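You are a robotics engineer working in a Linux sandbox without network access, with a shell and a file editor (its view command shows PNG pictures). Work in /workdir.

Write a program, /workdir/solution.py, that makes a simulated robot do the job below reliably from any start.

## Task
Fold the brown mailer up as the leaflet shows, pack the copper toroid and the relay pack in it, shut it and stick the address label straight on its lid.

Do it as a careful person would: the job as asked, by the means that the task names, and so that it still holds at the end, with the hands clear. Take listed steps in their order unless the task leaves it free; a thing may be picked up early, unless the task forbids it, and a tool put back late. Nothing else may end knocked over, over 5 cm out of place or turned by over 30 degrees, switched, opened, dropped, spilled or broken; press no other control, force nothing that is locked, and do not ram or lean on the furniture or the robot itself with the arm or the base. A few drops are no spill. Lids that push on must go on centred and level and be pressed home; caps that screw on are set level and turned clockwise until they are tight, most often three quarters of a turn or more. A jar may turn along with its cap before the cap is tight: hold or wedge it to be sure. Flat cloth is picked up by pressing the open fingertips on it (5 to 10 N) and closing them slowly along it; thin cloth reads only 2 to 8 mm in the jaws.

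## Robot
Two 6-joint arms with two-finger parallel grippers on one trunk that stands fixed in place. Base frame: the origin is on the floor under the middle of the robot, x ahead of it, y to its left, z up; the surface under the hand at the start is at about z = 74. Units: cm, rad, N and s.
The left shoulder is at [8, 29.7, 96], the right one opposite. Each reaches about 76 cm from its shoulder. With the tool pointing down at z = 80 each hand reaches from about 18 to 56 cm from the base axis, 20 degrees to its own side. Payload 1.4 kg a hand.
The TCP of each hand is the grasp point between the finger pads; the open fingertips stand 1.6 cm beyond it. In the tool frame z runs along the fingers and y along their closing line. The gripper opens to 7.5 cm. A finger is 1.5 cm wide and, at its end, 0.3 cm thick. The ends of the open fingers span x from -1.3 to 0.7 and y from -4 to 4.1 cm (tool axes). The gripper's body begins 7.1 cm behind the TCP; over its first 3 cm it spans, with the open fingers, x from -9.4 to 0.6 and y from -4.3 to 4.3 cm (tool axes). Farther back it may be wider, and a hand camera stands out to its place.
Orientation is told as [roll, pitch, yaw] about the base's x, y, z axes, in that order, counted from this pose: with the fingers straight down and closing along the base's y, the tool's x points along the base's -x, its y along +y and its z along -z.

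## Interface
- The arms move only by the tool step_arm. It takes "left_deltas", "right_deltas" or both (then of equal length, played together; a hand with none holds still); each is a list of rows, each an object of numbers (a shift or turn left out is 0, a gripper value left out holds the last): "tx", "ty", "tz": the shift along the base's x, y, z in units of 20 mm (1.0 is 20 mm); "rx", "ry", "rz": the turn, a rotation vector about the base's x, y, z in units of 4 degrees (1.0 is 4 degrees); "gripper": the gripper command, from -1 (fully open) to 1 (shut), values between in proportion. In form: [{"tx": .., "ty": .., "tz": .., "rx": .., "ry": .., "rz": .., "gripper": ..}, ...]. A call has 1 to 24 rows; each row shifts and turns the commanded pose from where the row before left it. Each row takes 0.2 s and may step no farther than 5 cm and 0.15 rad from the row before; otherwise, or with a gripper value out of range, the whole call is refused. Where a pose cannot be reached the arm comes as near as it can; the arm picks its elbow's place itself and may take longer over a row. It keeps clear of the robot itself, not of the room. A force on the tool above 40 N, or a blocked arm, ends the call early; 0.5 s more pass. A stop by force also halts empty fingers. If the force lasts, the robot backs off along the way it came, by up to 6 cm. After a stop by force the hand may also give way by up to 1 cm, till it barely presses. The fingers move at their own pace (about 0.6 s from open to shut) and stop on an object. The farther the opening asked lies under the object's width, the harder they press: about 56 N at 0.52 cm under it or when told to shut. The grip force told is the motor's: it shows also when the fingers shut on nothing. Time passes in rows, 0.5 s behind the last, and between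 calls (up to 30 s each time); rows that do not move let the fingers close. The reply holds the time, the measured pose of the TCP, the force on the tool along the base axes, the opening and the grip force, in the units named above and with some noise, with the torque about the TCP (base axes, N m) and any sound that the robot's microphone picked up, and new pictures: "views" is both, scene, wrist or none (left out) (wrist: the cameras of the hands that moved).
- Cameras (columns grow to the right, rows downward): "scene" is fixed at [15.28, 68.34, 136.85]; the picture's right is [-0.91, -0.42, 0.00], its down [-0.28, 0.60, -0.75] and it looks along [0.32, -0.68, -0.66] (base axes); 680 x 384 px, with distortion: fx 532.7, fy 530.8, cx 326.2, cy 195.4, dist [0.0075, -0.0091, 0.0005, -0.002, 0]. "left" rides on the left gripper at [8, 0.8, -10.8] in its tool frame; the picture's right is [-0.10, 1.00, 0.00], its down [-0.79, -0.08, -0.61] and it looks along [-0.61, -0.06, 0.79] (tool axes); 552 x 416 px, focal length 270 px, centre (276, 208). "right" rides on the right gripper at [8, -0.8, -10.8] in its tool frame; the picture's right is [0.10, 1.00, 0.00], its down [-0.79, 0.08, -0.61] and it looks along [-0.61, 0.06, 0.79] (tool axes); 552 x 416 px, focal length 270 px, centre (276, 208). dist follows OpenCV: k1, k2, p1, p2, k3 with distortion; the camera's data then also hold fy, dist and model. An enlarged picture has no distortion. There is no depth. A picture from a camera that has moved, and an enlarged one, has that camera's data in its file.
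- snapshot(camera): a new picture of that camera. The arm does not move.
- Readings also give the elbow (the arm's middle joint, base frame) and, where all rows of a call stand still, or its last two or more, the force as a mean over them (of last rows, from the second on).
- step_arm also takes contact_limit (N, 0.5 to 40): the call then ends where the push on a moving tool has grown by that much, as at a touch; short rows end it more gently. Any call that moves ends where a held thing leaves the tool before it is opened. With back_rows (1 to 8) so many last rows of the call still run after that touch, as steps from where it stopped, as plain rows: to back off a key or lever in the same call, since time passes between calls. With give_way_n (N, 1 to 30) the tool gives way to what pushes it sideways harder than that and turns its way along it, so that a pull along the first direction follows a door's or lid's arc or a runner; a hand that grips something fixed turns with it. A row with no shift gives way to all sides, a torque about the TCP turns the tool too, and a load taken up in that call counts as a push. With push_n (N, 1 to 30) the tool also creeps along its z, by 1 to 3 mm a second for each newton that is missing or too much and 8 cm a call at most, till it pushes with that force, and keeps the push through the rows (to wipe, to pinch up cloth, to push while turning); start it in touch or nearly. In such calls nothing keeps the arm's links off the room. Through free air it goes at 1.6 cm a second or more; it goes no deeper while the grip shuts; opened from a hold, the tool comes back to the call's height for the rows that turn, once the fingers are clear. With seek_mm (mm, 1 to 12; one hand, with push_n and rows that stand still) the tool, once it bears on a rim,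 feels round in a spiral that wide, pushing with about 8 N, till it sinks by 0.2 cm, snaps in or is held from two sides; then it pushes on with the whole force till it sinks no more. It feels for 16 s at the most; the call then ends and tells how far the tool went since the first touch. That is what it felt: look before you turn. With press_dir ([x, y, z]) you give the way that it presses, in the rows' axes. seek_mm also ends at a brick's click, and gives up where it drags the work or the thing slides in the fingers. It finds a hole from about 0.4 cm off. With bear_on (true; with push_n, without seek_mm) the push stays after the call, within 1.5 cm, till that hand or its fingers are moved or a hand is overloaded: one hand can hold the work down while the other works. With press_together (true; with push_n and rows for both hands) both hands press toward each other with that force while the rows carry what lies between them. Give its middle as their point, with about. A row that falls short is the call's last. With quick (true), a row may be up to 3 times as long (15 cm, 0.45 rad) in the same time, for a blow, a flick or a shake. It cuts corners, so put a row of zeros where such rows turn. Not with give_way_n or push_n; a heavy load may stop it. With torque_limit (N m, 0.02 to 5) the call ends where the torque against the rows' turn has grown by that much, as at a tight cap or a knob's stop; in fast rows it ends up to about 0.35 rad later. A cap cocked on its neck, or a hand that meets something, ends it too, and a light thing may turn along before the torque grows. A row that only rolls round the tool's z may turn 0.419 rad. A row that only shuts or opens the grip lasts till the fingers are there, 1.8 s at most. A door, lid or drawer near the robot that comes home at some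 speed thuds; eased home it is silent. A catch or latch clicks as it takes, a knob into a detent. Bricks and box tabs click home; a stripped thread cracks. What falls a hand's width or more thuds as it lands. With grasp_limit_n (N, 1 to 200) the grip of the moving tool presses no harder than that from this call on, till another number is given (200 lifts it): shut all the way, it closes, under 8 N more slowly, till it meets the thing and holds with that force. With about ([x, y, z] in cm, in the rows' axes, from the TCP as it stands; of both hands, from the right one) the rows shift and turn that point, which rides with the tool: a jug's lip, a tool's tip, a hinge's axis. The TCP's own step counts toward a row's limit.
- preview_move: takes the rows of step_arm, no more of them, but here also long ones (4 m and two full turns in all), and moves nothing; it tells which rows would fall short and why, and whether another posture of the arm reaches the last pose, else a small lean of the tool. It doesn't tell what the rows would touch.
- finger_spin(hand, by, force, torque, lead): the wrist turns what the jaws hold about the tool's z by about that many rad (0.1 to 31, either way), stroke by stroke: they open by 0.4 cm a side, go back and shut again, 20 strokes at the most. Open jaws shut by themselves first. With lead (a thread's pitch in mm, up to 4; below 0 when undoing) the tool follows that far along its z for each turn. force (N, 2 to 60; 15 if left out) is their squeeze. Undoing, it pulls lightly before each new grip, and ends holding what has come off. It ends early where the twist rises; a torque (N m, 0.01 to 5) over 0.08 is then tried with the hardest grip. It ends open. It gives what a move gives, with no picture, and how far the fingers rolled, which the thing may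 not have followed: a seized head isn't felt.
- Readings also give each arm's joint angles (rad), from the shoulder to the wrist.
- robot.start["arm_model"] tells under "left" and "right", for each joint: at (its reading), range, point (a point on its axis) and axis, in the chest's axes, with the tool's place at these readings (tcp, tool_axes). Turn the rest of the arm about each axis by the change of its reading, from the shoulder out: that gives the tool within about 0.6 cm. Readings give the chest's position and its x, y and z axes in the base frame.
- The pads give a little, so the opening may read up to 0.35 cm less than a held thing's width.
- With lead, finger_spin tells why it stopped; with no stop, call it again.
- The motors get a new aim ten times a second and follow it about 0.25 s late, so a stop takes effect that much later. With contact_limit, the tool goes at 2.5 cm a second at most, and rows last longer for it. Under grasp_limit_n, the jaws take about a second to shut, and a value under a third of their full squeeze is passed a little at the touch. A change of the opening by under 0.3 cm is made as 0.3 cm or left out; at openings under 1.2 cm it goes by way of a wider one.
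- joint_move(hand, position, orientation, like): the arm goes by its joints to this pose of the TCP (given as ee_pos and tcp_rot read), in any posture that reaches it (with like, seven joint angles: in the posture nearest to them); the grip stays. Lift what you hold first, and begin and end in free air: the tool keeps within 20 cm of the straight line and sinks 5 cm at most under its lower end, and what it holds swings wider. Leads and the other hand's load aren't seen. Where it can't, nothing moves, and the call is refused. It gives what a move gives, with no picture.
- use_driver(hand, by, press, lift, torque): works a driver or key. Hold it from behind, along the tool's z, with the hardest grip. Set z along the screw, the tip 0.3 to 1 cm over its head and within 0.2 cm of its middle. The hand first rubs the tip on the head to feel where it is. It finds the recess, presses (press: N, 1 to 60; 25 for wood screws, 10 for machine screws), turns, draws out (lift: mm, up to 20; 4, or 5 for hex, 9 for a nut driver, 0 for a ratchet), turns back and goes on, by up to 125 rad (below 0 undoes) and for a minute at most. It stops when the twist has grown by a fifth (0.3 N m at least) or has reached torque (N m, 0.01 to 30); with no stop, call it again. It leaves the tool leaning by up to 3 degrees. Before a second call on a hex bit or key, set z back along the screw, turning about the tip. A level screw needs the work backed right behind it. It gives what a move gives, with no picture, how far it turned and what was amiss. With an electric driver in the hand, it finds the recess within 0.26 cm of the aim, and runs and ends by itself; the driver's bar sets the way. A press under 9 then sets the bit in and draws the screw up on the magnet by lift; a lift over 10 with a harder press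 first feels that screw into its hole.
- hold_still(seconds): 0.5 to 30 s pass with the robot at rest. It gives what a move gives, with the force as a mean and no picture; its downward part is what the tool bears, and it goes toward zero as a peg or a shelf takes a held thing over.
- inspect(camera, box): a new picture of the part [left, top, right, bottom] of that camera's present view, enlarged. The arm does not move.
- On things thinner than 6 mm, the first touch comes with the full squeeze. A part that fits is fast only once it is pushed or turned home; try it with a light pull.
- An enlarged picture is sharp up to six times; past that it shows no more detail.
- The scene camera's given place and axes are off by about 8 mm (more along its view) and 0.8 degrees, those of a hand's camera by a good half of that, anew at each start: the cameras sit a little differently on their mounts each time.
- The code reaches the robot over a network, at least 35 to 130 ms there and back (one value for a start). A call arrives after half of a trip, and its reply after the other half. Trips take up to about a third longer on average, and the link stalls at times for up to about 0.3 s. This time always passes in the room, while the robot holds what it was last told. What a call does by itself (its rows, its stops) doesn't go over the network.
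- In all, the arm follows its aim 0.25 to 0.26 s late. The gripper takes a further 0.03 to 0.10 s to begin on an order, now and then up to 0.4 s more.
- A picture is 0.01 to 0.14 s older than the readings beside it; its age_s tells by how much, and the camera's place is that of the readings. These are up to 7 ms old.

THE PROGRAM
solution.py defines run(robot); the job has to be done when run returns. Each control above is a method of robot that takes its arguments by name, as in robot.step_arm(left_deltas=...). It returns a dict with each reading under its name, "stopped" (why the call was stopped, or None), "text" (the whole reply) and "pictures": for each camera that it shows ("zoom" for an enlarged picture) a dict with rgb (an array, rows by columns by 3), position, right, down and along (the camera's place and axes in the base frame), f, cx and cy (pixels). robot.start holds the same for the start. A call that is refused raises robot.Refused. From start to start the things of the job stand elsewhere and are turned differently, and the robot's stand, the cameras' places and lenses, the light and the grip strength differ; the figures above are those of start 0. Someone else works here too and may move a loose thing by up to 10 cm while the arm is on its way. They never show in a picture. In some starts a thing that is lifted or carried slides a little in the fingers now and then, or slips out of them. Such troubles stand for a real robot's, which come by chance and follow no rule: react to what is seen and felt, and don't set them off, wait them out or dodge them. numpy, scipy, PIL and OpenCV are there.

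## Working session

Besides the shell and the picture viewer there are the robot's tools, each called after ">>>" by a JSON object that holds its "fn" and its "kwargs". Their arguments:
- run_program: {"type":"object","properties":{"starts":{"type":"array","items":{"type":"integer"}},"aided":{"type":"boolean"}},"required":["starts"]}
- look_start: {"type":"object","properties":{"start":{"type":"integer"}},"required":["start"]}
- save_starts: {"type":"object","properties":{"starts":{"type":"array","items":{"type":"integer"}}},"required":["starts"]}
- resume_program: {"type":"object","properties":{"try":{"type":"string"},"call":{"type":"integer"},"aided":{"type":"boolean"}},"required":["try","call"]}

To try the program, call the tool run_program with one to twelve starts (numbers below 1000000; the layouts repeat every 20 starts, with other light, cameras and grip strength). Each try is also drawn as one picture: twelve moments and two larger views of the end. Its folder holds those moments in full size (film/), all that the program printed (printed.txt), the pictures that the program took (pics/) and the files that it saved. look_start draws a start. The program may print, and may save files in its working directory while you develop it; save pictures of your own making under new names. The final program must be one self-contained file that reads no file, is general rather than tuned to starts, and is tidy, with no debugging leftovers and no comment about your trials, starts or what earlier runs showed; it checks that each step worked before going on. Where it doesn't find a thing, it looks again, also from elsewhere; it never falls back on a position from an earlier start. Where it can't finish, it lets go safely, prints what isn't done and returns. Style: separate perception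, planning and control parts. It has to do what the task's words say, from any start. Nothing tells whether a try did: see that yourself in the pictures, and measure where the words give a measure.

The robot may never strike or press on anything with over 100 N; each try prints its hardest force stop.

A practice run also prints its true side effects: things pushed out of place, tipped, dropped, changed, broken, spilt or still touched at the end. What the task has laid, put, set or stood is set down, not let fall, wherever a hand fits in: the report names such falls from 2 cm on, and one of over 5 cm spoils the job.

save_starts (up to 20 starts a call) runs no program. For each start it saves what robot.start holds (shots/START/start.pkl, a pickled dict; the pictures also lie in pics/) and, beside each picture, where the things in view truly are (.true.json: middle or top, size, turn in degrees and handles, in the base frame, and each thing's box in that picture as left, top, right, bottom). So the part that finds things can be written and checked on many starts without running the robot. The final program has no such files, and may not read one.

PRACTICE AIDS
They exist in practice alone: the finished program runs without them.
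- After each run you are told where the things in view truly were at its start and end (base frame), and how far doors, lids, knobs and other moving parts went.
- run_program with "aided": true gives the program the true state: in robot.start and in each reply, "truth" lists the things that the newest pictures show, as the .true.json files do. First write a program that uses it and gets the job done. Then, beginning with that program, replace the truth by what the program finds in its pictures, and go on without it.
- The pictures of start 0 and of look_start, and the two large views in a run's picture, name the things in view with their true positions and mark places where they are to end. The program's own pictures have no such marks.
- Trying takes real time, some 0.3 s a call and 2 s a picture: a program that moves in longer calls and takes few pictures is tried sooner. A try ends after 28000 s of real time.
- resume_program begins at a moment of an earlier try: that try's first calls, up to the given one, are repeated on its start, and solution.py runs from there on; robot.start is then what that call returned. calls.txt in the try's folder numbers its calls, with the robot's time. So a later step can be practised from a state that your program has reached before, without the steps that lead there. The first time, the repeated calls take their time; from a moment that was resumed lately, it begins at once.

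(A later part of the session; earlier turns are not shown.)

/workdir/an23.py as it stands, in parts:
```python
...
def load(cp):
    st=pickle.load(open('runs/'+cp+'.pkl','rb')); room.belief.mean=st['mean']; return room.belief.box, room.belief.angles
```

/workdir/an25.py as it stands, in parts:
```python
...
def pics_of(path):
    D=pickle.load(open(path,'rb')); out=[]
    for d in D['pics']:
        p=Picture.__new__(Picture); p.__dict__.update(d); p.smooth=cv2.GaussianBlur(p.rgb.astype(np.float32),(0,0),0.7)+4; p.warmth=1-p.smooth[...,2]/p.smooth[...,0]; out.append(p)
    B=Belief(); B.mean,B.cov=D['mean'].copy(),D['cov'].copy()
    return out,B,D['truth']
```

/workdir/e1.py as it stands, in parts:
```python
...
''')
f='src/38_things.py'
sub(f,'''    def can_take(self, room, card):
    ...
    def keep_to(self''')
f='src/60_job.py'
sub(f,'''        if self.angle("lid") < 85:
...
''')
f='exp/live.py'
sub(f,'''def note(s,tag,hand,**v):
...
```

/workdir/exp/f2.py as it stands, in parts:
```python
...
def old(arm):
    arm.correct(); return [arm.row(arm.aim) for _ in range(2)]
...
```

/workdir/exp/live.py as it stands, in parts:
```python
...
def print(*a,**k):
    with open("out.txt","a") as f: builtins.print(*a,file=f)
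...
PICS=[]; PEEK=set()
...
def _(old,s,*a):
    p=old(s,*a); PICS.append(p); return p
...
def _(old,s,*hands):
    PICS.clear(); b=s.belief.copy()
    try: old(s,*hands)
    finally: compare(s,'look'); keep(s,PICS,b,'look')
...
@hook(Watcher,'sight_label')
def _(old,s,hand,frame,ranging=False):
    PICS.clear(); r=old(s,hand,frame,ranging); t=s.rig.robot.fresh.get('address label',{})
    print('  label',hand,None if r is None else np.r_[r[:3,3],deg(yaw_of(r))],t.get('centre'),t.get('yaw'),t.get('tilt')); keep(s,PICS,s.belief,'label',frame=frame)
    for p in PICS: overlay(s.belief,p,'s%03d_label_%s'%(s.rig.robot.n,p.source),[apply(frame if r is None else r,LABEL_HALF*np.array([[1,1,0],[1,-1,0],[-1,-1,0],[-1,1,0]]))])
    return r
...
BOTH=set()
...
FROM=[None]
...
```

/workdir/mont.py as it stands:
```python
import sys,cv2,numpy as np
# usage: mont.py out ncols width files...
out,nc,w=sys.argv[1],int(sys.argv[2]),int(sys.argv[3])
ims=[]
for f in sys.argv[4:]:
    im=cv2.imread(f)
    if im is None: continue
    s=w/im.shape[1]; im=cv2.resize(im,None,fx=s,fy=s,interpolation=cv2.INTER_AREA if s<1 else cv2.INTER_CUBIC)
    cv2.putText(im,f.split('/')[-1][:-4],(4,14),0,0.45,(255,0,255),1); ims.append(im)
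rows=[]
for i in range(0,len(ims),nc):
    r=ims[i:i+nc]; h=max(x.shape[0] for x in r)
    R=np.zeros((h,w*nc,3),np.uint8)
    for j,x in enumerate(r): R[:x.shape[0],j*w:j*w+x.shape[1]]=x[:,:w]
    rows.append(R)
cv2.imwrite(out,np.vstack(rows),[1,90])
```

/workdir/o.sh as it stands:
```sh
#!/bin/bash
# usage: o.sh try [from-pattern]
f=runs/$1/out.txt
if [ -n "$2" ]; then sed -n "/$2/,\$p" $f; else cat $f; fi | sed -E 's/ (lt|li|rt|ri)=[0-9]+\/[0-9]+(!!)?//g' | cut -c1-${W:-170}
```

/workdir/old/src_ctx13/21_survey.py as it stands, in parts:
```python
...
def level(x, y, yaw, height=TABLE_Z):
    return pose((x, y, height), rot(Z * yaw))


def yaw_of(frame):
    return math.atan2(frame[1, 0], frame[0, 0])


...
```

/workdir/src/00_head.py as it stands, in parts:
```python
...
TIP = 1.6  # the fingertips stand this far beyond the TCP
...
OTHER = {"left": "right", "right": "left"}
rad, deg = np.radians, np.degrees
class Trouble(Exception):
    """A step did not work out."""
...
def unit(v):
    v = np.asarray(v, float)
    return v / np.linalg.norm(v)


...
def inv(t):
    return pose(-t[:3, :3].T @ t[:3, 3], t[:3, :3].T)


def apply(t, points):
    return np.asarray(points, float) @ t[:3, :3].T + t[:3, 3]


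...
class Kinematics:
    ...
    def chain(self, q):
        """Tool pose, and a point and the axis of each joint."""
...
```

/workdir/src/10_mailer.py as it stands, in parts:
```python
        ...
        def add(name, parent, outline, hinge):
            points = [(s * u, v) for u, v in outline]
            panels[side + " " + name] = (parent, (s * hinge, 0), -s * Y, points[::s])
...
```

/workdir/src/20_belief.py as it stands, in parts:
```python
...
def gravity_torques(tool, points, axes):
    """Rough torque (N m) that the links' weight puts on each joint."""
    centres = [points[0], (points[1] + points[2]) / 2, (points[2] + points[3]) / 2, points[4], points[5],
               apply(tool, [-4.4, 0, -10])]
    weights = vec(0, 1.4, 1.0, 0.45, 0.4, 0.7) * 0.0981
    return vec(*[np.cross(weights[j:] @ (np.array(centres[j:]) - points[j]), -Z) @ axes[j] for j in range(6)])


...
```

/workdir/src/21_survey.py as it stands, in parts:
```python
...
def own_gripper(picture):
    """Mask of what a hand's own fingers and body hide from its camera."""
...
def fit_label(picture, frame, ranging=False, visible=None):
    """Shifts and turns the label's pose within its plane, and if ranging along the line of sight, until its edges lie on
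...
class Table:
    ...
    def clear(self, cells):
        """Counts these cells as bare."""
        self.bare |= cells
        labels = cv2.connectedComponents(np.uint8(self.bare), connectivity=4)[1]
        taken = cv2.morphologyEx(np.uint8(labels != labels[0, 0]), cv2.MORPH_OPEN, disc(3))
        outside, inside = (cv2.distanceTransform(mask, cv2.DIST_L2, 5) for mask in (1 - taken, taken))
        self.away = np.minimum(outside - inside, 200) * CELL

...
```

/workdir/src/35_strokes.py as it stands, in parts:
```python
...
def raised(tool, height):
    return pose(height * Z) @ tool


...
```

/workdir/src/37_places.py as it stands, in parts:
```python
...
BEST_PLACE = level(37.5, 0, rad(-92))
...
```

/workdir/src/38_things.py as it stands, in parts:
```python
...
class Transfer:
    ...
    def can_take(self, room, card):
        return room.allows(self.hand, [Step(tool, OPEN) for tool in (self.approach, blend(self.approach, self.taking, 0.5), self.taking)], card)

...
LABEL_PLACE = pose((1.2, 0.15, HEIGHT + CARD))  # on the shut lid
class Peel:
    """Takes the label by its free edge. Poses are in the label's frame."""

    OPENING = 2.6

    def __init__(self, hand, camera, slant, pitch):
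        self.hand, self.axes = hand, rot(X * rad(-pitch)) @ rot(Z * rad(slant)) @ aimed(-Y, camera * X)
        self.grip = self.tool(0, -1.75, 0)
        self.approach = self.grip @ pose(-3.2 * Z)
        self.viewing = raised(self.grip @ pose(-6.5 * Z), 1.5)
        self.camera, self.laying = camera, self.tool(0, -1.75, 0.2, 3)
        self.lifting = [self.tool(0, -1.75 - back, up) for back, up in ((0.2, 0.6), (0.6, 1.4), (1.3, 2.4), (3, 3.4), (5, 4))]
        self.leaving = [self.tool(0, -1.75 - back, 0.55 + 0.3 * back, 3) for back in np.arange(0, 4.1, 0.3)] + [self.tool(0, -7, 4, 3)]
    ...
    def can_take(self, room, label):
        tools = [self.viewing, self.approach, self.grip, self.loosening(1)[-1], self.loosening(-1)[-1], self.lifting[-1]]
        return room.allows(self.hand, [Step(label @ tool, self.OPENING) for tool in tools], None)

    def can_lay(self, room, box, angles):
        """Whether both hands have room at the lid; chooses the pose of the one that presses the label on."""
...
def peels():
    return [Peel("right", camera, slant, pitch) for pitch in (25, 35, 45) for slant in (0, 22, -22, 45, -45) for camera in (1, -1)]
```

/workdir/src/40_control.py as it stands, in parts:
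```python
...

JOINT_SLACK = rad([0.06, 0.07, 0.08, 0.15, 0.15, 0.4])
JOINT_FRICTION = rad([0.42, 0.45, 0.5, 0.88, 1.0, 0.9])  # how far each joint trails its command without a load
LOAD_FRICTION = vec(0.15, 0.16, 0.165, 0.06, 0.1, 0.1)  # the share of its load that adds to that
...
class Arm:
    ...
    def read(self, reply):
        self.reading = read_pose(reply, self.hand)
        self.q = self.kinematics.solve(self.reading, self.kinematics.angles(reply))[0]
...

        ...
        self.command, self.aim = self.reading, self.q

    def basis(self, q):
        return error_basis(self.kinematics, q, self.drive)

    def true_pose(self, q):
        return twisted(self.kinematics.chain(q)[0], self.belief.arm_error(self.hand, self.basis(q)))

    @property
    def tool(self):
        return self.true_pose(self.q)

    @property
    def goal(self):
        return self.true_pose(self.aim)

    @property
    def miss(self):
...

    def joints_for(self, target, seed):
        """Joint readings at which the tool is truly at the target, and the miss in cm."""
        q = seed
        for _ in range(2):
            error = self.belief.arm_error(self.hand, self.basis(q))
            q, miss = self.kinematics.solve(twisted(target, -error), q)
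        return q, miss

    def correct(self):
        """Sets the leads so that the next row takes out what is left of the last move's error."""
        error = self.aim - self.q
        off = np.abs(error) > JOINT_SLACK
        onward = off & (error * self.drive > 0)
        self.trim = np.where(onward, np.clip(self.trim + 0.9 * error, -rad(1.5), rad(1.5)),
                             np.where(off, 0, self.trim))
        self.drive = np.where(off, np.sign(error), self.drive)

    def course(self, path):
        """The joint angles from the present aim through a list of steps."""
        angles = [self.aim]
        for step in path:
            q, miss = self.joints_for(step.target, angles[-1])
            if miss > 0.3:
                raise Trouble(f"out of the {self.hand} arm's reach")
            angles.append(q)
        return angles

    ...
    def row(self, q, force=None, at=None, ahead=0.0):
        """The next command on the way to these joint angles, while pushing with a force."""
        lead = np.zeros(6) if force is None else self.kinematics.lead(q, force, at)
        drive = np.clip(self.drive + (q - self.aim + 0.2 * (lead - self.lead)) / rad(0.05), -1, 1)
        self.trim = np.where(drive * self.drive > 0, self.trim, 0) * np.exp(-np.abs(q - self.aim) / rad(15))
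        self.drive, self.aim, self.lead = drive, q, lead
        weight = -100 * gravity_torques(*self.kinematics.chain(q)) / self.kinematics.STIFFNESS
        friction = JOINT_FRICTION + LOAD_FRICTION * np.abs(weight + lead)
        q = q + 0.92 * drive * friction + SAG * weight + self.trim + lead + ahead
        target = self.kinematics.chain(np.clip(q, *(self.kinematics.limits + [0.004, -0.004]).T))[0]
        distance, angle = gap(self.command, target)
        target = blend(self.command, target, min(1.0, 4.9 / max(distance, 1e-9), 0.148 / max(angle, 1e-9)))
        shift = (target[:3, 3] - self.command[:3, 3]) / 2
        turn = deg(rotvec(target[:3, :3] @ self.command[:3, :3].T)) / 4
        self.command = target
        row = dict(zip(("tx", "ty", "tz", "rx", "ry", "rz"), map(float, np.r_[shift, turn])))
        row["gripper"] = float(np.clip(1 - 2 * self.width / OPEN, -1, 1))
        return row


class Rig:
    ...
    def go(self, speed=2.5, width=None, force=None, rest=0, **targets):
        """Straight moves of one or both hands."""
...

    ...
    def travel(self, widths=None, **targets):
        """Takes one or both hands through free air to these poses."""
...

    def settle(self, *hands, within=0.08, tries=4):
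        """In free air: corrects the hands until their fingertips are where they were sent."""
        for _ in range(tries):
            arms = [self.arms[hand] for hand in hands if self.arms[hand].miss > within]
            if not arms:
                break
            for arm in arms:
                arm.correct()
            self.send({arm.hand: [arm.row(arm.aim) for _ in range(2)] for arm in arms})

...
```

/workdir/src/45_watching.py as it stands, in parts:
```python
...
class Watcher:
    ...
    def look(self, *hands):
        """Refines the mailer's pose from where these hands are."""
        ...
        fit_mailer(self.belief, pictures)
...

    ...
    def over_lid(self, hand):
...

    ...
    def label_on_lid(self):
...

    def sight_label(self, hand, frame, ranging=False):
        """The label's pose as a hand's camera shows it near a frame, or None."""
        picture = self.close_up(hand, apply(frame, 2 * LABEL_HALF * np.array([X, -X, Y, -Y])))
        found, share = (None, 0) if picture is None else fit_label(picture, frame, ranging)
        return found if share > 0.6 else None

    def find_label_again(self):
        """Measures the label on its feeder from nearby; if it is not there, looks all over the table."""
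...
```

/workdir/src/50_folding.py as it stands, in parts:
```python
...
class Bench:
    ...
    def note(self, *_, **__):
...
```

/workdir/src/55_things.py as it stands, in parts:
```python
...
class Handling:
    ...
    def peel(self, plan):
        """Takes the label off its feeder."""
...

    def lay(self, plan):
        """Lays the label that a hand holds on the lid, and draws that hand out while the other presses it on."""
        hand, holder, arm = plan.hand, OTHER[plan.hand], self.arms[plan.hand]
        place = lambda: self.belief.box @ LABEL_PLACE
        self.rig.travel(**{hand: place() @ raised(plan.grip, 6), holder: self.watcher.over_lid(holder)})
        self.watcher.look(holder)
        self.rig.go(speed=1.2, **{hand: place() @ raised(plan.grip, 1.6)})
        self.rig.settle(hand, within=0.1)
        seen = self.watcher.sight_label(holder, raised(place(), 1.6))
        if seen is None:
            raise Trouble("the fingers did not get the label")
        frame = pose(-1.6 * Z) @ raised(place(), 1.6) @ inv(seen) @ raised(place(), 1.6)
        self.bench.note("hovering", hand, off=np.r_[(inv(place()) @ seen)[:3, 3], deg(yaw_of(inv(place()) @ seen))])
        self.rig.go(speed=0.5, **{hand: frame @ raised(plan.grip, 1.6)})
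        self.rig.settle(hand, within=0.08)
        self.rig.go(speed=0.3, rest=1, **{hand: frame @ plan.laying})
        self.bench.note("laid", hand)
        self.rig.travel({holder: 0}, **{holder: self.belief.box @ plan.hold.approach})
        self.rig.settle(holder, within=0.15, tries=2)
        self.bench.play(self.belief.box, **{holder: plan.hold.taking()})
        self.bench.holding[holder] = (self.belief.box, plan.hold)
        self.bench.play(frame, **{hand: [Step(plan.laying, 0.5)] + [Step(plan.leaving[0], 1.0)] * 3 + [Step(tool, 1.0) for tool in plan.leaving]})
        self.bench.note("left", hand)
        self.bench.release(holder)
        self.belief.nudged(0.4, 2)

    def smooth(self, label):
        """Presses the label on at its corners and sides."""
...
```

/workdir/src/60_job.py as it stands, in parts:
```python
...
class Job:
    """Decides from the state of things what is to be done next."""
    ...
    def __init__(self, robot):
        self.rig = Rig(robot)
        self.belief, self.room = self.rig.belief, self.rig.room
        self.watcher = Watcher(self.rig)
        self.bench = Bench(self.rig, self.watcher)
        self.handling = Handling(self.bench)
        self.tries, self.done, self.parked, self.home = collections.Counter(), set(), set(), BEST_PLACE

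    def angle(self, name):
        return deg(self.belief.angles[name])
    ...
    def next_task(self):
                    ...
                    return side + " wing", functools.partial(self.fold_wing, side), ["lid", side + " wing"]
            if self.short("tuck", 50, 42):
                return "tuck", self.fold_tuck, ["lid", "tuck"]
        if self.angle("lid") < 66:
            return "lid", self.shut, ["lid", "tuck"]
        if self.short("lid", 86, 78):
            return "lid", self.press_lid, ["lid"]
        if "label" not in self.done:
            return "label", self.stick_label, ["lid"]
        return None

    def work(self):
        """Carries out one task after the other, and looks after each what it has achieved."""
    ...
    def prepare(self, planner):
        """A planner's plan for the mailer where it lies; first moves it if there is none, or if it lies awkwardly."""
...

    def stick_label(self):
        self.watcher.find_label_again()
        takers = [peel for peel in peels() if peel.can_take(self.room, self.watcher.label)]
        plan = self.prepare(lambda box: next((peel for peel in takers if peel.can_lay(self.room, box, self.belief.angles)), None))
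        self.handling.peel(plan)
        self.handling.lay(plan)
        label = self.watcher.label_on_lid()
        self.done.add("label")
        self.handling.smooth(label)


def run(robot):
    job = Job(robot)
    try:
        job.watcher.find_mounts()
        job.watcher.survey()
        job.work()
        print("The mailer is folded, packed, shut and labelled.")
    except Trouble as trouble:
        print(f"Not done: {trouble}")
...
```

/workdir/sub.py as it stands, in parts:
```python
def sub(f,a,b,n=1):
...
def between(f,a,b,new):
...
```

```bash
cd /workdir; python3 - <<'EOF'
from sub import *
between('src/40_control.py','    @property\n    def miss(self):','    def joints_for','''    def shortfalls(self):
        """By how much each joint's error keeps the two fingertips from their aims."""
        tool, points, axes = self.kinematics.chain(self.q)
        tips = apply(tool, [[0, s * self.width / 2, TIP] for s in (-1, 1)])
        return np.hstack([np.cross(axes, tip - points) for tip in tips]) * (self.aim - self.q)[:, None] / math.sqrt(2)

    @property
    def miss(self):
        return np.linalg.norm(self.shortfalls().sum(0))

    def weight(self, q):
        """By how much the arm's own weight would bend its joints."""
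        return -100 * gravity_torques(*self.kinematics.chain(q)) / self.kinematics.STIFFNESS

''')
between('src/40_control.py','    def correct(self):','    def course','''    def correct(self):
        """Sets the leads so that the joints that are most to blame take out part of the last move's error."""
        error, shares = self.aim - self.q, self.shortfalls()
        off = shares @ unit(shares.sum(0)) > max(0.04, self.miss / 4)
        onward = np.clip(self.trim + 0.6 * error, -rad(1), rad(1))
        backward = -0.3 * np.sign(error) * (JOINT_FRICTION + LOAD_FRICTION * np.abs(self.weight(self.aim)))
        self.trim = np.where(off, np.where(error * self.drive > 0, onward, backward), self.trim)
        self.drive = np.where(off, np.sign(error), self.drive)

''')
sub('src/40_control.py','        weight = -100 * gravity_torques(*self.kinematics.chain(q)) / self.kinematics.STIFFNESS\n        friction','        weight = self.weight(q)\n        friction')
sub('src/40_control.py','JOINT_SLACK = rad([0.06, 0.07, 0.08, 0.15, 0.15, 0.4])\n','')
sub('src/40_control.py','within=0.08, tries=4','within=0.12, tries=4')
EOF
cat sub.py; grep -n "settle(" src/*.py; grep -n -A12 "^7[01][0-9] " runs/124_start34/log.txt | cut -c1-170 | sed -n 1,40p; ./o.sh 124_start34 "TASK label" | head -30
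```

```text
def sub(f,a,b,n=1):
    s=open(f).read(); assert a in s,(f,a); open(f,'w').write(s.replace(a,b) if n==0 else s.replace(a,b,n))
def between(f,a,b,new):
    s=open(f).read(); i=s.index(a); j=s.index(b,i) if b else len(s); open(f,'w').write(s[:i]+new+s[j:])
src/40_control.py:202:    def settle(self, *hands, within=0.12, tries=4):
src/50_folding.py:18:        self.rig.settle(hand, within=0.25, tries=2)
src/50_folding.py:41:        self.rig.settle(hand, within=0.2, tries=2)
src/50_folding.py:61:        self.rig.settle(hand, within=0.06)
src/50_folding.py:129:            self.rig.settle(holder, within=0.15, tries=2)
src/50_folding.py:137:            self.rig.settle(OTHER[holder], within=0.25, tries=2)
src/50_folding.py:186:        self.rig.settle(*HANDS, within=0.15, tries=2)
src/55_things.py:21:            self.rig.settle(plan.hand, within=0.25, tries=2)
src/55_things.py:40:        self.rig.settle(hand, within=0.25, tries=2)
src/55_things.py:44:        self.rig.settle(hand, within=0.15, tries=3)
src/55_things.py:56:            self.rig.settle(hand, within=0.15, tries=2)
src/55_things.py:58:            self.rig.settle(hand, within=0.2, tries=2)
src/55_things.py:90:        self.rig.settle(hand, within=0.15, tries=2)
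src/55_things.py:97:        self.rig.settle(hand, within=0.08)
src/55_things.py:99:        self.rig.settle(hand, within=0.08, tries=3)
src/55_things.py:118:        self.rig.settle(hand, within=0.1)
src/55_things.py:125:        self.rig.settle(hand, within=0.08)
src/55_things.py:129:        self.rig.settle(holder, within=0.15, tries=2)
124:700 1234.1 r7 [36.85, 30.51, 93.92] w0.00 f[-5.1, 0.0, -1.1] | [55.56, -27.34, 82.56] w2.60 f[-6.8, -1.9, 3.6]
125:701 1235.0 r2 [36.86, 30.51, 93.92] w0.00 f[-5.8, -0.5, -2.6] | [55.28, -27.6, 82.38] w2.60 f[5.1, 3.3, -3.2]
126:702 1236.0 r2 [36.86, 30.51, 93.93] w0.00 f[-5.7, -0.4, -2.5] | [54.68, -27.89, 82.02] w2.60 f[5.4, 4.4, -4.2]
127:703 1237.0 r2 [36.87, 30.51, 93.93] w0.00 f[-5.4, 0.1, -1.9] | [54.75, -27.51, 82.33] w2.60 f[4.7, 1.2, -5.4]
128:704 1238.8 r6 [36.88, 30.52, 93.94] w0.00 f[-3.9, -0.7, -1.9] | [54.8, -27.47, 82.64] w0.02 f[4.7, -1.0, -1.2]
129:705 1241.3 r10 [36.9, 30.52, 93.97] w0.00 f[-4.8, -0.3, -1.6] | [54.6, -28.61, 82.67] w0.02 f[5.2, 3.6, -1.0]
130:706 1243.9 r10 [36.92, 30.52, 93.98] w0.00 f[-5.0, -0.1, -1.7] | [55.9, -25.07, 82.64] w0.02 f[-6.6, -5.7, 2.3]
131:707 1246.5 r10 [36.93, 30.53, 93.99] w0.00 f[-4.5, 0.9, -2.3] | [54.28, -29.18, 82.44] w0.02 f[2.7, 2.6, -0.1]
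132:708 1248.3 r6 [36.94, 30.53, 94.0] w0.00 f[-4.4, 0.0, -0.6] | [50.02, -25.63, 85.86] w0.02 f[6.9, 3.0, -3.2]
133:709 1254.0 l24r24 [38.58, 3.38, 93.2] w0.00 f[-5.7, 3.3, -1.4] | [35.38, 0.47, 86.18] w0.02 f[-0.7, -10.3, 1.6]
134:711 1255.7 r5 [38.59, 3.37, 93.21] w0.00 f[-5.1, 3.7, -1.2] | [35.44, 0.78, 81.66] w0.02 f[-0.6, 0.2, 3.1]
135:712 1256.7 r2 [38.6, 3.36, 93.21] w0.00 f[-5.3, 4.0, -2.2] | [35.69, 0.65, 81.75] w0.02 f[-0.6, 8.1, -2.7]
136:713 1257.7 r2 [38.6, 3.35, 93.22] w0.00 f[-5.8, 4.1, -1.0] | [35.71, 0.25, 81.59] w0.02 f[-0.4, 8.1, -3.5]
137:714 1258.7 r2 [38.61, 3.35, 93.22] w0.00 f[-4.6, 3.3, -1.5] | [35.54, 0.41, 82.05] w0.02 f[0.0, 6.7, -4.2]
138:715 1259.7 r2 [38.62, 3.34, 93.22] w0.00 f[-3.9, 3.2, -1.1] | [35.47, -0.22, 80.78] w0.02 f[-0.9, -3.9, 1.9]
139:718 1261.9 r7 [38.64, 3.32, 93.21] w0.00 f[-4.8, 2.7, -1.0] | [30.82, 2.28, 82.99] w2.53 f[0.7, -10.2, 3.3]
140:719 1269.5 l24r24 [25.56, 19.06, 109.67] w0.00 f[0.3, -1.4, 3.2] | [30.98, -10.12, 96.52] w0.02 f[2.0, 4.0, 2.7]
141-720 1271.7 l8r8 [30.25, 13.07, 98.64] w0.00 f[1.9, -0.5, 4.4] | [29.93, -11.48, 98.84] w0.02 f[0.8, 3.6, 4.6]
142-724 1276.4 l13r13 [36.57, 30.25, 93.55] w0.00 f[-7.7, 0.0, -2.9] | [53.86, -27.22, 94.01] w0.02 f[-9.3, 0.1, -3.6]
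143-726 1279.4 l10r10 [25.57, 27.12, 100.82] w0.00 f[-0.6, 1.3, -3.6] | [25.33, -26.18, 100.68] w0.02 f[3.8, -0.3, 2.9]
144-729 1283.2 l14r14 [25.33, 27.13, 100.57] w0.00 f[-1.6, -0.3, -4.9] | [25.83, -25.98, 100.89] w0.02 f[-0.1, -1.6, -2.6]
145-732 1285.7 l8r8 [39.11, 24.09, 99.07] w0.00 f[1.0, 0.8, 3.0] | [39.41, -23.13, 99.0] w0.02 f[0.3, -1.5, 2.5]
146-735 1289.0 l10r10 [36.77, 30.06, 93.63] w0.00 f[-7.0, -0.1, -3.5] | [56.0, -41.94, 93.84] w0.02 f[-10.0, 3.9, -2.5]
147-737 1292.5 l12r12 [29.59, 23.12, 98.71] w0.00 f[0.1, 1.2, -4.0] | [29.49, -22.26, 98.8] w0.02 f[6.2, 0.7, 0.7]
148-740 1294.9 l8r8 [29.44, 23.29, 98.61] w0.00 f[5.7, -2.3, 2.4] | [29.63, -22.35, 98.7] w0.02 f[5.8, 1.7, 2.4]
149-743 1297.3 l8r8 [43.24, 20.0, 97.22] w0.00 f[-6.3, 2.3, -3.9] | [43.1, -19.48, 96.63] w0.02 f[-2.6, -2.3, 1.0]
150-746 1299.5 l5r5 [36.22, 30.19, 93.66] w0.00 f[7.0, -0.6, 2.3] | [46.02, -24.99, 94.23] w0.02 f[-8.5, -0.8, -2.5]
151-749 1303.1 l13r13 [29.98, 12.8, 98.86] w0.00 f[2.8, -2.1, 2.9] | [30.01, -11.38, 98.68] w0.02 f[4.3, 1.1, 2.9]
152-753 1307.6 l13r13 [36.58, 30.31, 93.74] w0.00 f[-8.0, -0.8, -3.6] | [45.97, -25.02, 94.41] w0.02 f[-9.1, -0.9, -3.4]
TASK label call 688 t 1215 real 386 cpu 13
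  label right [  57.31  -29.01   81.6  -108.66] [57.9, -29.0, 81.6] -109.0 0
  label right [  56.99  -29.11   81.81 -108.9 ] [57.9, -29.0, 81.6] -109.0 0
     label[694] r tip [24.6 13.4 11.7] w 2.60 f [6.2, 4.5, -3.9] label [  57.   -29.1   81.8 -108.9] 
     pinched[704] r tip [28.9 17.3  8.1] w 0.02 f [4.7, -1.0, -1.2]  
     loosened[705] r tip [29.7 17.2  8.1] w 0.02 f [5.2, 3.6, -1.0] lag 1.3 
     loosened[706] r tip [26.4 18.5  8.2] w 0.02 f [-6.6, -5.7, 2.3] lag 0.5 
     loosened[707] r tip [30.3 16.8  7.9] w 0.02 f [2.7, 2.6, -0.1] lag 0.7 
     lifted[708] r tip [27.  12.6 11.4] w 0.02 f [6.9, 3.0, -3.2]  
  look[710] box [ 38.2   0.5 -90.4] err [-0.6  0.1  0.6] lid=91/95 tuck=88/80!!
  label left None [39.0, -0.6, 80.2] -93.0 4
label: the fingers did not get the label
     trouble: lid=91 tuck=88 front=89 back=91 rg=90 lg=89 ['stick_label', 'lay']
  obs[723] box [ 38.2   0.5 -90.7] err [-0.6  0.   0.3] front=89/90 lid=91/95 tuck=88/80!! lg=89/90 rg=90/90
TASK label call 723 t 1272 real 446 cpu 18
  label right None [55.9, -27.9, 91.3] 160.0 87
  label right None [58.0, -40.6, 91.0] -148.0 86
  label right None [47.6, -25.5, 91.2] 162.0 87
label: the label was not found
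     trouble: rg=90 lg=89 lid=91 back=91 tuck=88 ['stick_label', 'find_label_again']
  obs[752] box [ 38.2   0.5 -90.7] err [-0.6  0.   0.3] front=89/90 lid=91/95 tuck=88/80!! lg=89/90 rg=90/90
TASK label call 752 t 1303 real 489 cpu 22
  label right None [47.5, -25.6, 91.4] 162.0 87
  label right None [58.2, -38.9, 91.1] 176.0 87
  label right None [58.1, -40.0, 91.0] -156.0 87
label: the label was not found
     trouble: lg=89 lid=91 tuck=88 front=89 back=91 rg=90 ['stick_label', 'find_label_again']
  obs[781] box [ 38.2   0.5 -90.7] err [-0.6  0.   0.3] front=89/90 lid=91/95 tuck=88/80!! lg=89/90 rg=90/90
TASK label call 781 t 1334 real 531 cpu 26
Not done: label: it did not work out in several tries
```

```bash
cd /workdir; sed -n '/^LABEL_HALF/,/^class Table/p' src/21_survey.py; ls runs/124_start34 | grep -E "^[sk]7[01]|^[sk]69"; python3 mont.py v/a.jpg 2 600 runs/124_start34/s716_label_left.jpg runs/124_start34/s717_trouble.jpg runs/124_start34/s710_look_left.jpg runs/124_start34/s694_label_right.jpg
```

```text
LABEL_HALF, LABEL_HEIGHT = vec(4, 2.6, 0), 7.6


def patch(x_range, y_range):
    return np.array([(x, y, 0.0) for x in np.arange(*x_range, CELL / 2) for y in np.arange(*y_range, CELL / 2)])


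def feeder_block(label):
    return Block(label @ pose((0, 5.7, -3.8)), (6, 5.9, 3.75))


def white_paper(picture, distance):
    """How bright the picture is, with fine print wiped out, for paper at this distance."""
    return cv2.morphologyEx(picture.smooth[..., 2], cv2.MORPH_CLOSE, disc(max(1, 0.3 * picture.f / distance)))


def find_label(pictures, edge):
    """The label's rough pose on its dark feeder beyond the table's near edge, or None."""
    sums = np.zeros((2, *TABLE_GRID.shape[:2]))
    for picture in pictures:
        colours = picture.colours
        white = cv2.morphologyEx(colours.pale.astype(np.uint8), cv2.MORPH_CLOSE, disc(2))
        clear = ~own_gripper(picture)
        sums += [from_above(picture, image * clear, LABEL_HEIGHT) for image in (white * 1.0 - (colours.dark & (white == 0)), 1)]
    top = np.vstack([patch((-5.5, 5.5), (3.2, 9)), patch((-5.7, -4.5), (0.3, 3.2)), patch((4.5, 5.7), (0.3, 3.2))])
    evidence = sums[0] / (sums[1] + 0.3) * (TABLE_GRID[..., 0] > edge + 3)
    frame, score = best_match(evidence, patch((-3.6, 3.6), (-2.2, 2.2)), top)
    return raised(frame, LABEL_HEIGHT) if score > 0.9 else None


def own_gripper(picture):
    """Mask of what a hand's own fingers and body hide from its camera."""
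    mask = np.zeros(picture.rgb.shape[:2], np.uint8)
    if picture.source != "scene":
        tool = picture.pose @ inv(picture.mount)
        finger = np.array([(x, y + picture.opening / 2, TIP + 0.4 - back) for back in (0, 3, 7.5)
                           for low, high, thickness in [finger_section(back)] for x in (low - 0.3, high) for y in (-0.3, thickness + 0.4)])
        body = np.array([(x, y, -6.3) for x in (-9.8, 0.9) for y in (-5.2, 5.2)] + [(-9.8, y, -10) for y in (-5.2, 5.2)])
        for part in (finger, finger * [1, -1, 1], body):
            corners = np.clip(picture.project(apply(tool, part)), -3000, 3000).astype(np.int32)
            cv2.fillConvexPoly(mask, cv2.convexHull(corners), 1)
    return mask > 0


def fit_label(picture, frame, ranging=False, visible=None):
    """Shifts and turns the label's pose within its plane, and if ranging along the line of sight, until its edges lie on
    steps from white to a darker ground; returns the pose and the share of its outline that does."""
    sight = frame[:3, 3] - picture.pose[:3, 3]
    image = np.log(white_paper(picture, np.linalg.norm(sight)))
    image[own_gripper(picture) if visible is None else ~visible] = np.nan
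    sides = [(sign * out * LABEL_HALF + share * along * LABEL_HALF, sign * out) for out, along in ((X, Y), (Y, X))
             for sign in (-1, 1) for share in np.linspace(-0.9, 0.9, int(5 * LABEL_HALF @ along))]
    points, outward = map(np.array, zip(*sides))
    moved = lambda state: pose(sight * state[3]) @ frame @ level(*state[:3], 0)

    def steps(state, apart):
        inner, outer = sample(image, picture.project(apply(moved(state), [points - apart * outward, points + apart * outward])), np.nan)
        return np.clip(np.nan_to_num(inner - outer), -0.5, 0.5)

    def score(state, apart):
        return sum(steps(state, apart * share).mean() for share in (0.35, 0.7, 1))

    state = np.zeros(4)
    for apart in (1.6, 0.8, 0.4, 0.2, 0.1, 0.05):
        ranges = (0, -1, 1) if ranging and apart < 0.5 else (0,)
        moves = [np.array(move) * [1, 1, 0.25, 0.2] * apart / 3 for move in itertools.product(*[(0, -1, 1)] * 3, ranges)]
        for _ in range(8):
            move = max(moves, key=lambda move: score(state + move, apart))
            state = state + move
            if not move.any():
                break
    return moved(state), np.mean(steps(state, 0.25) > 0.2)


class Table:
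k690_label.pkl
k694_label.pkl
k710_look.pkl
k716_label.pkl
s690_label_right.jpg
s694_label_right.jpg
s710_look_left.jpg
s716_label_left.jpg
s717_trouble.jpg
```

View /workdir/v/a.jpg

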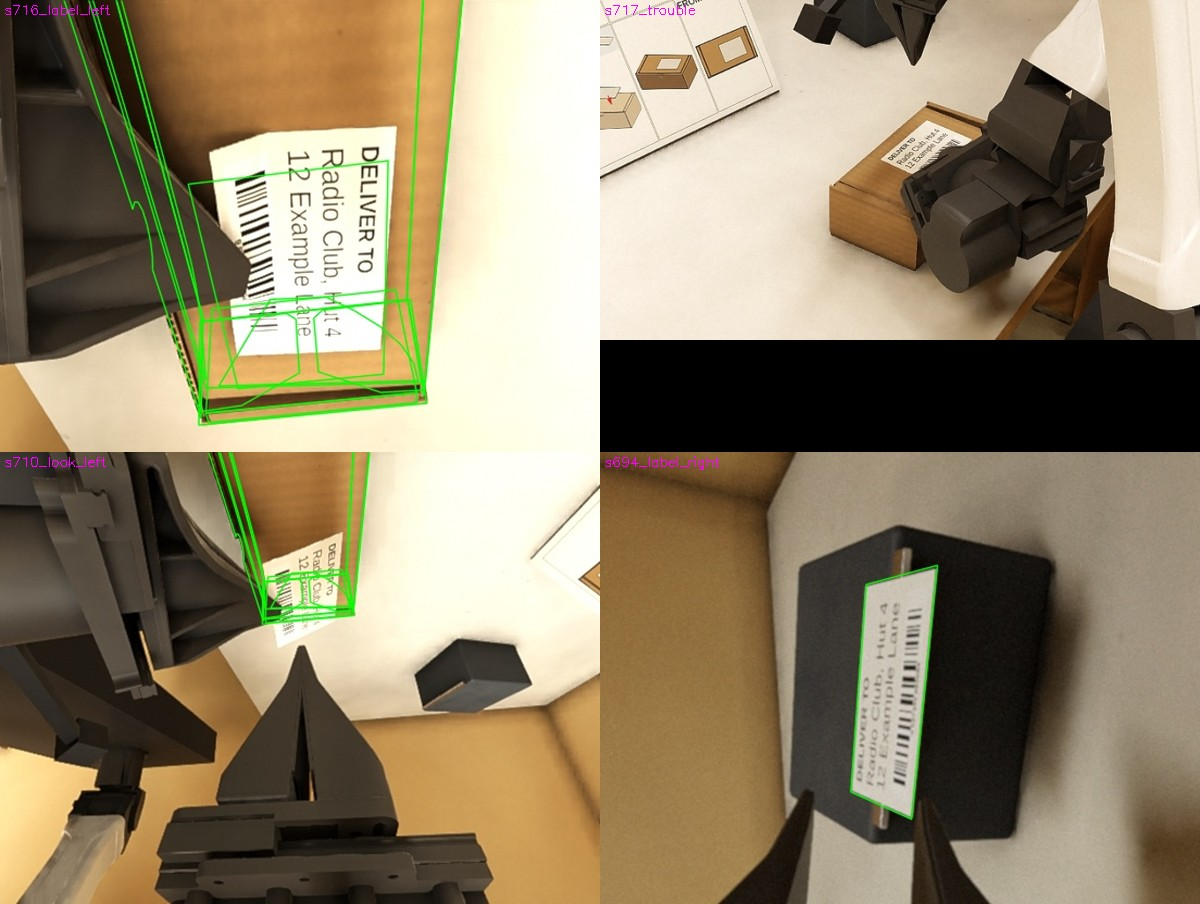

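```bash
cd /workdir; python3 - <<'EOF'
from sub import *
sub('src/21_survey.py','def fit_label(picture, frame, ranging=False, visible=None):','def fit_label(picture, frame, ranging=False):')
sub('src/21_survey.py','image[own_gripper(picture) if visible is None else ~visible] = np.nan','image[own_gripper(picture)] = np.nan')
sub('src/50_folding.py','self.rig.settle(hand, within=0.06)','self.rig.settle(hand, within=0.1)')
sub('src/55_things.py','''        self.rig.settle(hand, within=0.08)
        self.rig.go(speed=0.6, **{hand: label @ plan.grip})
        self.rig.settle(hand, within=0.08, tries=3)''','''        self.rig.settle(hand)
        self.rig.go(speed=0.6, **{hand: label @ plan.grip})
        self.rig.settle(hand, within=0.15, tries=3)''')
between('src/55_things.py','    def lay(self, plan):','        self.rig.travel({holder: 0}, **{holder: self.belief.box @ plan.hold.approach})','''    def hover(self, plan):
        """Holds the label over the lid; returns the frame in which the grip has to be for it to lie right, or None if
        the other hand's camera shows no label there."""
        hand, holder = plan.hand, OTHER[plan.hand]
        self.rig.travel({hand: 0}, **{hand: self.belief.box @ LABEL_PLACE @ raised(plan.grip, 6), holder: self.watcher.over_lid(holder)})
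        self.watcher.look(holder)
        place = self.belief.box @ LABEL_PLACE
        self.rig.go(speed=1.2, **{hand: place @ raised(plan.grip, plan.HOVER)})
        held = self.arms[hand].tool @ inv(plan.grip)
        held = level(*held[:2, 3], yaw_of(held), held[2, 3])
        seen = self.watcher.sight_label(holder, held, ranging=True, least=0.4)
        if seen is None:
            return None
        shift = inv(held) @ seen
        self.bench.note("hovering", hand, off=np.r_[shift[:3, 3], deg(yaw_of(shift))])
        return place @ inv(level(*shift[:2, 3], yaw_of(shift), 0))

    def lay(self, plan, frame):
        """Lays the label that a hand holds on the lid, and draws that hand out while the other presses it on."""
        hand, holder = plan.hand, OTHER[plan.hand]
        self.rig.go(speed=0.5, **{hand: frame @ raised(plan.grip, plan.HOVER - 0.7)})
        self.rig.settle(hand)
        self.rig.go(speed=0.3, rest=1, **{hand: frame @ plan.laying})
        self.bench.note("laid", hand)
''')
sub('src/38_things.py','    OPENING = 2.6\n','    OPENING, HOVER = 2.6, 2.8\n')
sub('src/45_watching.py','def sight_label(self, hand, frame, ranging=False):','def sight_label(self, hand, frame, ranging=False, least=0.6):')
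sub('src/45_watching.py','''        """The label's pose as a hand's camera shows it near a frame, or None."""''','''        """The label's pose as a hand's camera shows it near a frame, or None if less than a share of its outline is seen."""''')
sub('src/45_watching.py','return found if share > 0.6 else None','return found if share > least else None')
between('src/60_job.py','    def stick_label(self):','\n\ndef run','''    def stick_label(self):
        if self.peel is None:
            self.watcher.find_label_again()
            takers = [peel for peel in peels() if peel.can_take(self.room, self.watcher.label)]
            plan = self.prepare(lambda box: next((peel for peel in takers if peel.can_lay(self.room, box, self.belief.angles)), None))
            self.handling.peel(plan)
            self.peel = plan
        frame = self.handling.hover(self.peel)
        if frame is None:
            self.peel = None
            raise Trouble("the fingers did not get the label")
        self.handling.lay(self.peel, frame)
        self.watcher.label_on_lid()
        self.done.add("label")

    def smooth_label(self):
        self.handling.smooth(self.watcher.label_on_lid())
        self.done.add("smoothing")
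''')
sub('src/60_job.py','''            return "label", self.stick_label, ["lid"]
''','''            return "label", self.stick_label, ["lid"]
        if "smoothing" not in self.done:
            return "smoothing", self.smooth_label, ["lid"]
''')
sub('src/60_job.py','''collections.Counter(), set(), set(), BEST_PLACE
''','''collections.Counter(), set(), set(), BEST_PLACE
        self.peel = None  # the plan by which the label was taken, while it is in the fingers
''')
sub('exp/live.py','def _(old,s,hand,frame,ranging=False):\n    PICS.clear(); r=old(s,hand,frame,ranging);','def _(old,s,hand,frame,*a,**k):\n    PICS.clear(); r=old(s,hand,frame,*a,**k);')
EOF
cat > exp/p2.py <<'EOF'
START=int(os.getcwd().split('start')[-1])
FROM[:]=['119_start34',514]
PEEK|={'pressed','laid','left','hovering'}
BOTH|={'laid','left'}
Job.MOST_TRIES=3
EOF
python3 build.py exp/live.py exp/p2.py; sed -n 1,30p an33.py; python3 - <<'EOF'
exec(open('/workdir/an33.py').read().split("if __name__")[0])
pics,B,truth=pics_of('runs/124_start34/k716_label.pkl')
d=pickle.load(open('runs/124_start34/k716_label.pkl','rb')); fr=d['frame']
print(truth['address label'], fr[:3,3])
for dz in (0,-.6,-1.2):
  for rg in (False,True):
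    f,s=fit_label(pics[0],raised(fr,dz),rg); print(dz,rg,f[:3,3],deg(yaw_of(f)),s)
EOF
```

```text
exec(open('an25.py').read())
np.set_printoptions(precision=2,suppress=True,linewidth=200)
F=lambda f:None if f is None else np.r_[f[:2,3],deg(yaw_of(f))].round(1)
def state(tr,n):
    st=pickle.load(open('runs/%s/cp%03d.pkl'%(tr,n),'rb')); B=Belief(); B.mean,B.cov=st['mean'],st['cov']
    R=Room({h:Kinematics(st['start'],h) for h in HANDS},B); tb=Table.__new__(Table); tb.__dict__.update(st['table']); R.things['table']=tb; R.things['feeder']=feeder_block(st['label'])
    places={i:st['places'][i.name] for i in ITEMS if i.name in st['places']}
    for i,f in places.items(): R.things[i.name]=i.block(f)
    return st,R,B,places
if 0:
  for tr,n in (('119_start25',51),('119_start34',50),('119_start37',42)):
    st,R,B,places=state(tr,n)
    for h in HANDS:
        a=st['arms'][h]; print(tr,h,'mount',a['mount'][:3,3]-a['nominal_mount'][:3,3],B.mean[B.part[h]][:22])
{'name': 'address label', 'centre': [39.0, -0.6, 80.2], 'size': [8.0, 5.2, 0.0], 'yaw': -93.0, 'tilt': 4, 'foot_top_z': [79.7, 80.7]} [38.34 -0.75 81.39]
0 False [38.38  0.3  81.39] -92.98645000564814 0.5151515151515151
0 True [38.52 -0.39 80.33] -92.50898528580089 0.8939393939393939
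-0.6 False [38.46 -0.05 80.79] -92.98645000564814 0.8484848484848485
-0.6 True [38.52 -0.41 80.3 ] -92.50898528580089 0.8939393939393939
-1.2 False [38.54 -0.48 80.19] -92.50898528580089 0.8939393939393939
-1.2 True [38.52 -0.39 80.31] -92.50898528580089 0.8939393939393939
```

>>> {"fn": "resume_program", "kwargs": {"try": "119_start34", "call": 514, "aided": true}}

```text
start 34: the program ran to its end; ended at 1294 s after 202 calls; force stops 0; side effects: none; picture: runs/127_start34/film.png
truly, at the start (base frame, cm): brown mailer middle [38.2, 2.4, 74.1], turned -85.0 degrees; copper toroid middle [48.5, 26.3, 74.8], turned 20.0 degrees; brown mailer inside top [38.6, 2.4, 74.3], turned -85.0 degrees; relay pack middle [32.5, 27.2, 74.8], turned -124.0 degrees; address label middle [57.9, -29.0, 81.6], turned -109.0 degrees; brown mailer left inner wall middle [36.7, 20.2, 74.1], turned to -0.0 degrees (shut 90.0, open 0.0); brown mailer left wall top middle [36.9, 17.1, 74.1], turned to -0.0 degrees (shut 90.0, open 0.0); brown mailer left outer wall middle [37.2, 14.0, 74.1], turned to -0.0 degrees (shut 90.0, open 0.0); brown mailer left front ear middle [30.2, 12.2, 74.1], turned to -0.0 degrees (shut 90.0, open 0.0); brown mailer left back ear middle [44.5, 13.4, 74.1], turned to 0.0 degrees (shut 90.0, open 0.0); brown mailer right front ear middle [32.0, -8.6, 74.1], turned to -0.0 degrees (shut 90.0, open 0.0); brown mailer right wall top middle [39.6, -12.3, 74.1], turned to -0.0 degrees (shut 90.0, open 0.0); brown mailer right outer wall middle [39.3, -9.2, 74.1], turned to -0.0 degrees (shut 90.0, open 0.0); brown mailer right inner wall middle [39.8, -15.4, 74.1], turned to -0.0 degrees (shut 90.0, open 0.0); brown mailer front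 wall middle [31.0, 1.7, 74.1], turned to 0.0 degrees (shut 90.0, open 0.0); brown mailer left lid wing middle [51.8, 13.3, 74.1], turned to 0.0 degrees (shut 90.0, open 0.0)
truly, at the end (base frame, cm): brown mailer middle [38.9, -0.3, 74.1], turned -93.0 degrees; address label middle [39.1, -0.7, 79.7], turned -92.0 degrees; brown mailer right wall top middle [38.4, -8.9, 79.8], turned to 78.4 degrees (shut 90.0, open 0.0); brown mailer left wall top middle [39.3, 8.2, 79.8], turned to 81.4 degrees (shut 90.0, open 0.0); brown mailer left front ear middle [36.7, 8.3, 76.8], turned to 89.4 degrees (shut 90.0, open 0.0); brown mailer right lid wing middle [38.6, -8.0, 77.5], turned to 90.5 degrees (shut 90.0, open 0.0); brown mailer right inner wall middle [38.4, -8.5, 77.2], turned to 100.7 degrees (shut 90.0, open 0.0); brown mailer right outer wall middle [38.4, -9.2, 77.0], turned to 89.6 degrees (shut 90.0, open 0.0); brown mailer left lid wing middle [39.4, 7.4, 77.5], turned to 89.6 degrees (shut 90.0, open 0.0); brown mailer left inner wall middle [39.3, 7.8, 77.1], turned to 97.8 degrees (shut 90.0, open 0.0); brown mailer left outer wall middle [39.3, 8.5, 77.0], turned to 89.6 degrees (shut 90.0, open 0.0); brown mailer lid middle [38.9, -0.3, 79.5], turned to 91.5 degrees (shut 90.0, open 0.0); brown mailer front wall middle [34.3, -0.1, 76.9], turned to 89.1 degrees (shut 90.0, open 0.0); brown mailer tuck flap middle [34.6, -0.1, 76.9], turned to 88.0 degrees (shut 90.0, open 0.0); brown mailer back wall middle [43.3, -0.6, 77.0], turned to 91.4 degrees (shut 90.0, open 0.0); label feeder middle [63.3, -30.9, 77.7], turned -109.0 degrees
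truly, parts that move: brown mailer left inner wall turns from 90 (shut) to 0 (open) degrees: -0 at the start, -0 to 97.8 on the way, 97.8 at the end; brown mailer left wall top turns from 90 (shut) to 0 (open) degrees: -0 at the start, -0 to 81.4 on the way, 81.4 at the end; brown mailer left outer wall turns from 90 (shut) to 0 (open) degrees: -0 at the start, -0 to 89.6 on the way, 89.6 at the end; brown mailer left front ear turns from 90 (shut) to 0 (open) degrees: -0 at the start, -0 to 89.4 on the way, 89.4 at the end; brown mailer left back ear turns from 90 (shut) to 0 (open) degrees: 0 at the start, 0 to 89.4 on the way, 89.4 at the end; brown mailer right front ear turns from 90 (shut) to 0 (open) degrees: -0 at the start, -0 to 89.4 on the way, 89.4 at the end; brown mailer right wall top turns from 90 (shut) to 0 (open) degrees: -0 at the start, -0 to 78.9 on the way, 78.4 at the end; brown mailer right outer wall turns from 90 (shut) to 0 (open) degrees: -0 at the start, -0 to 89.6 on the way, 89.6 at the end
```

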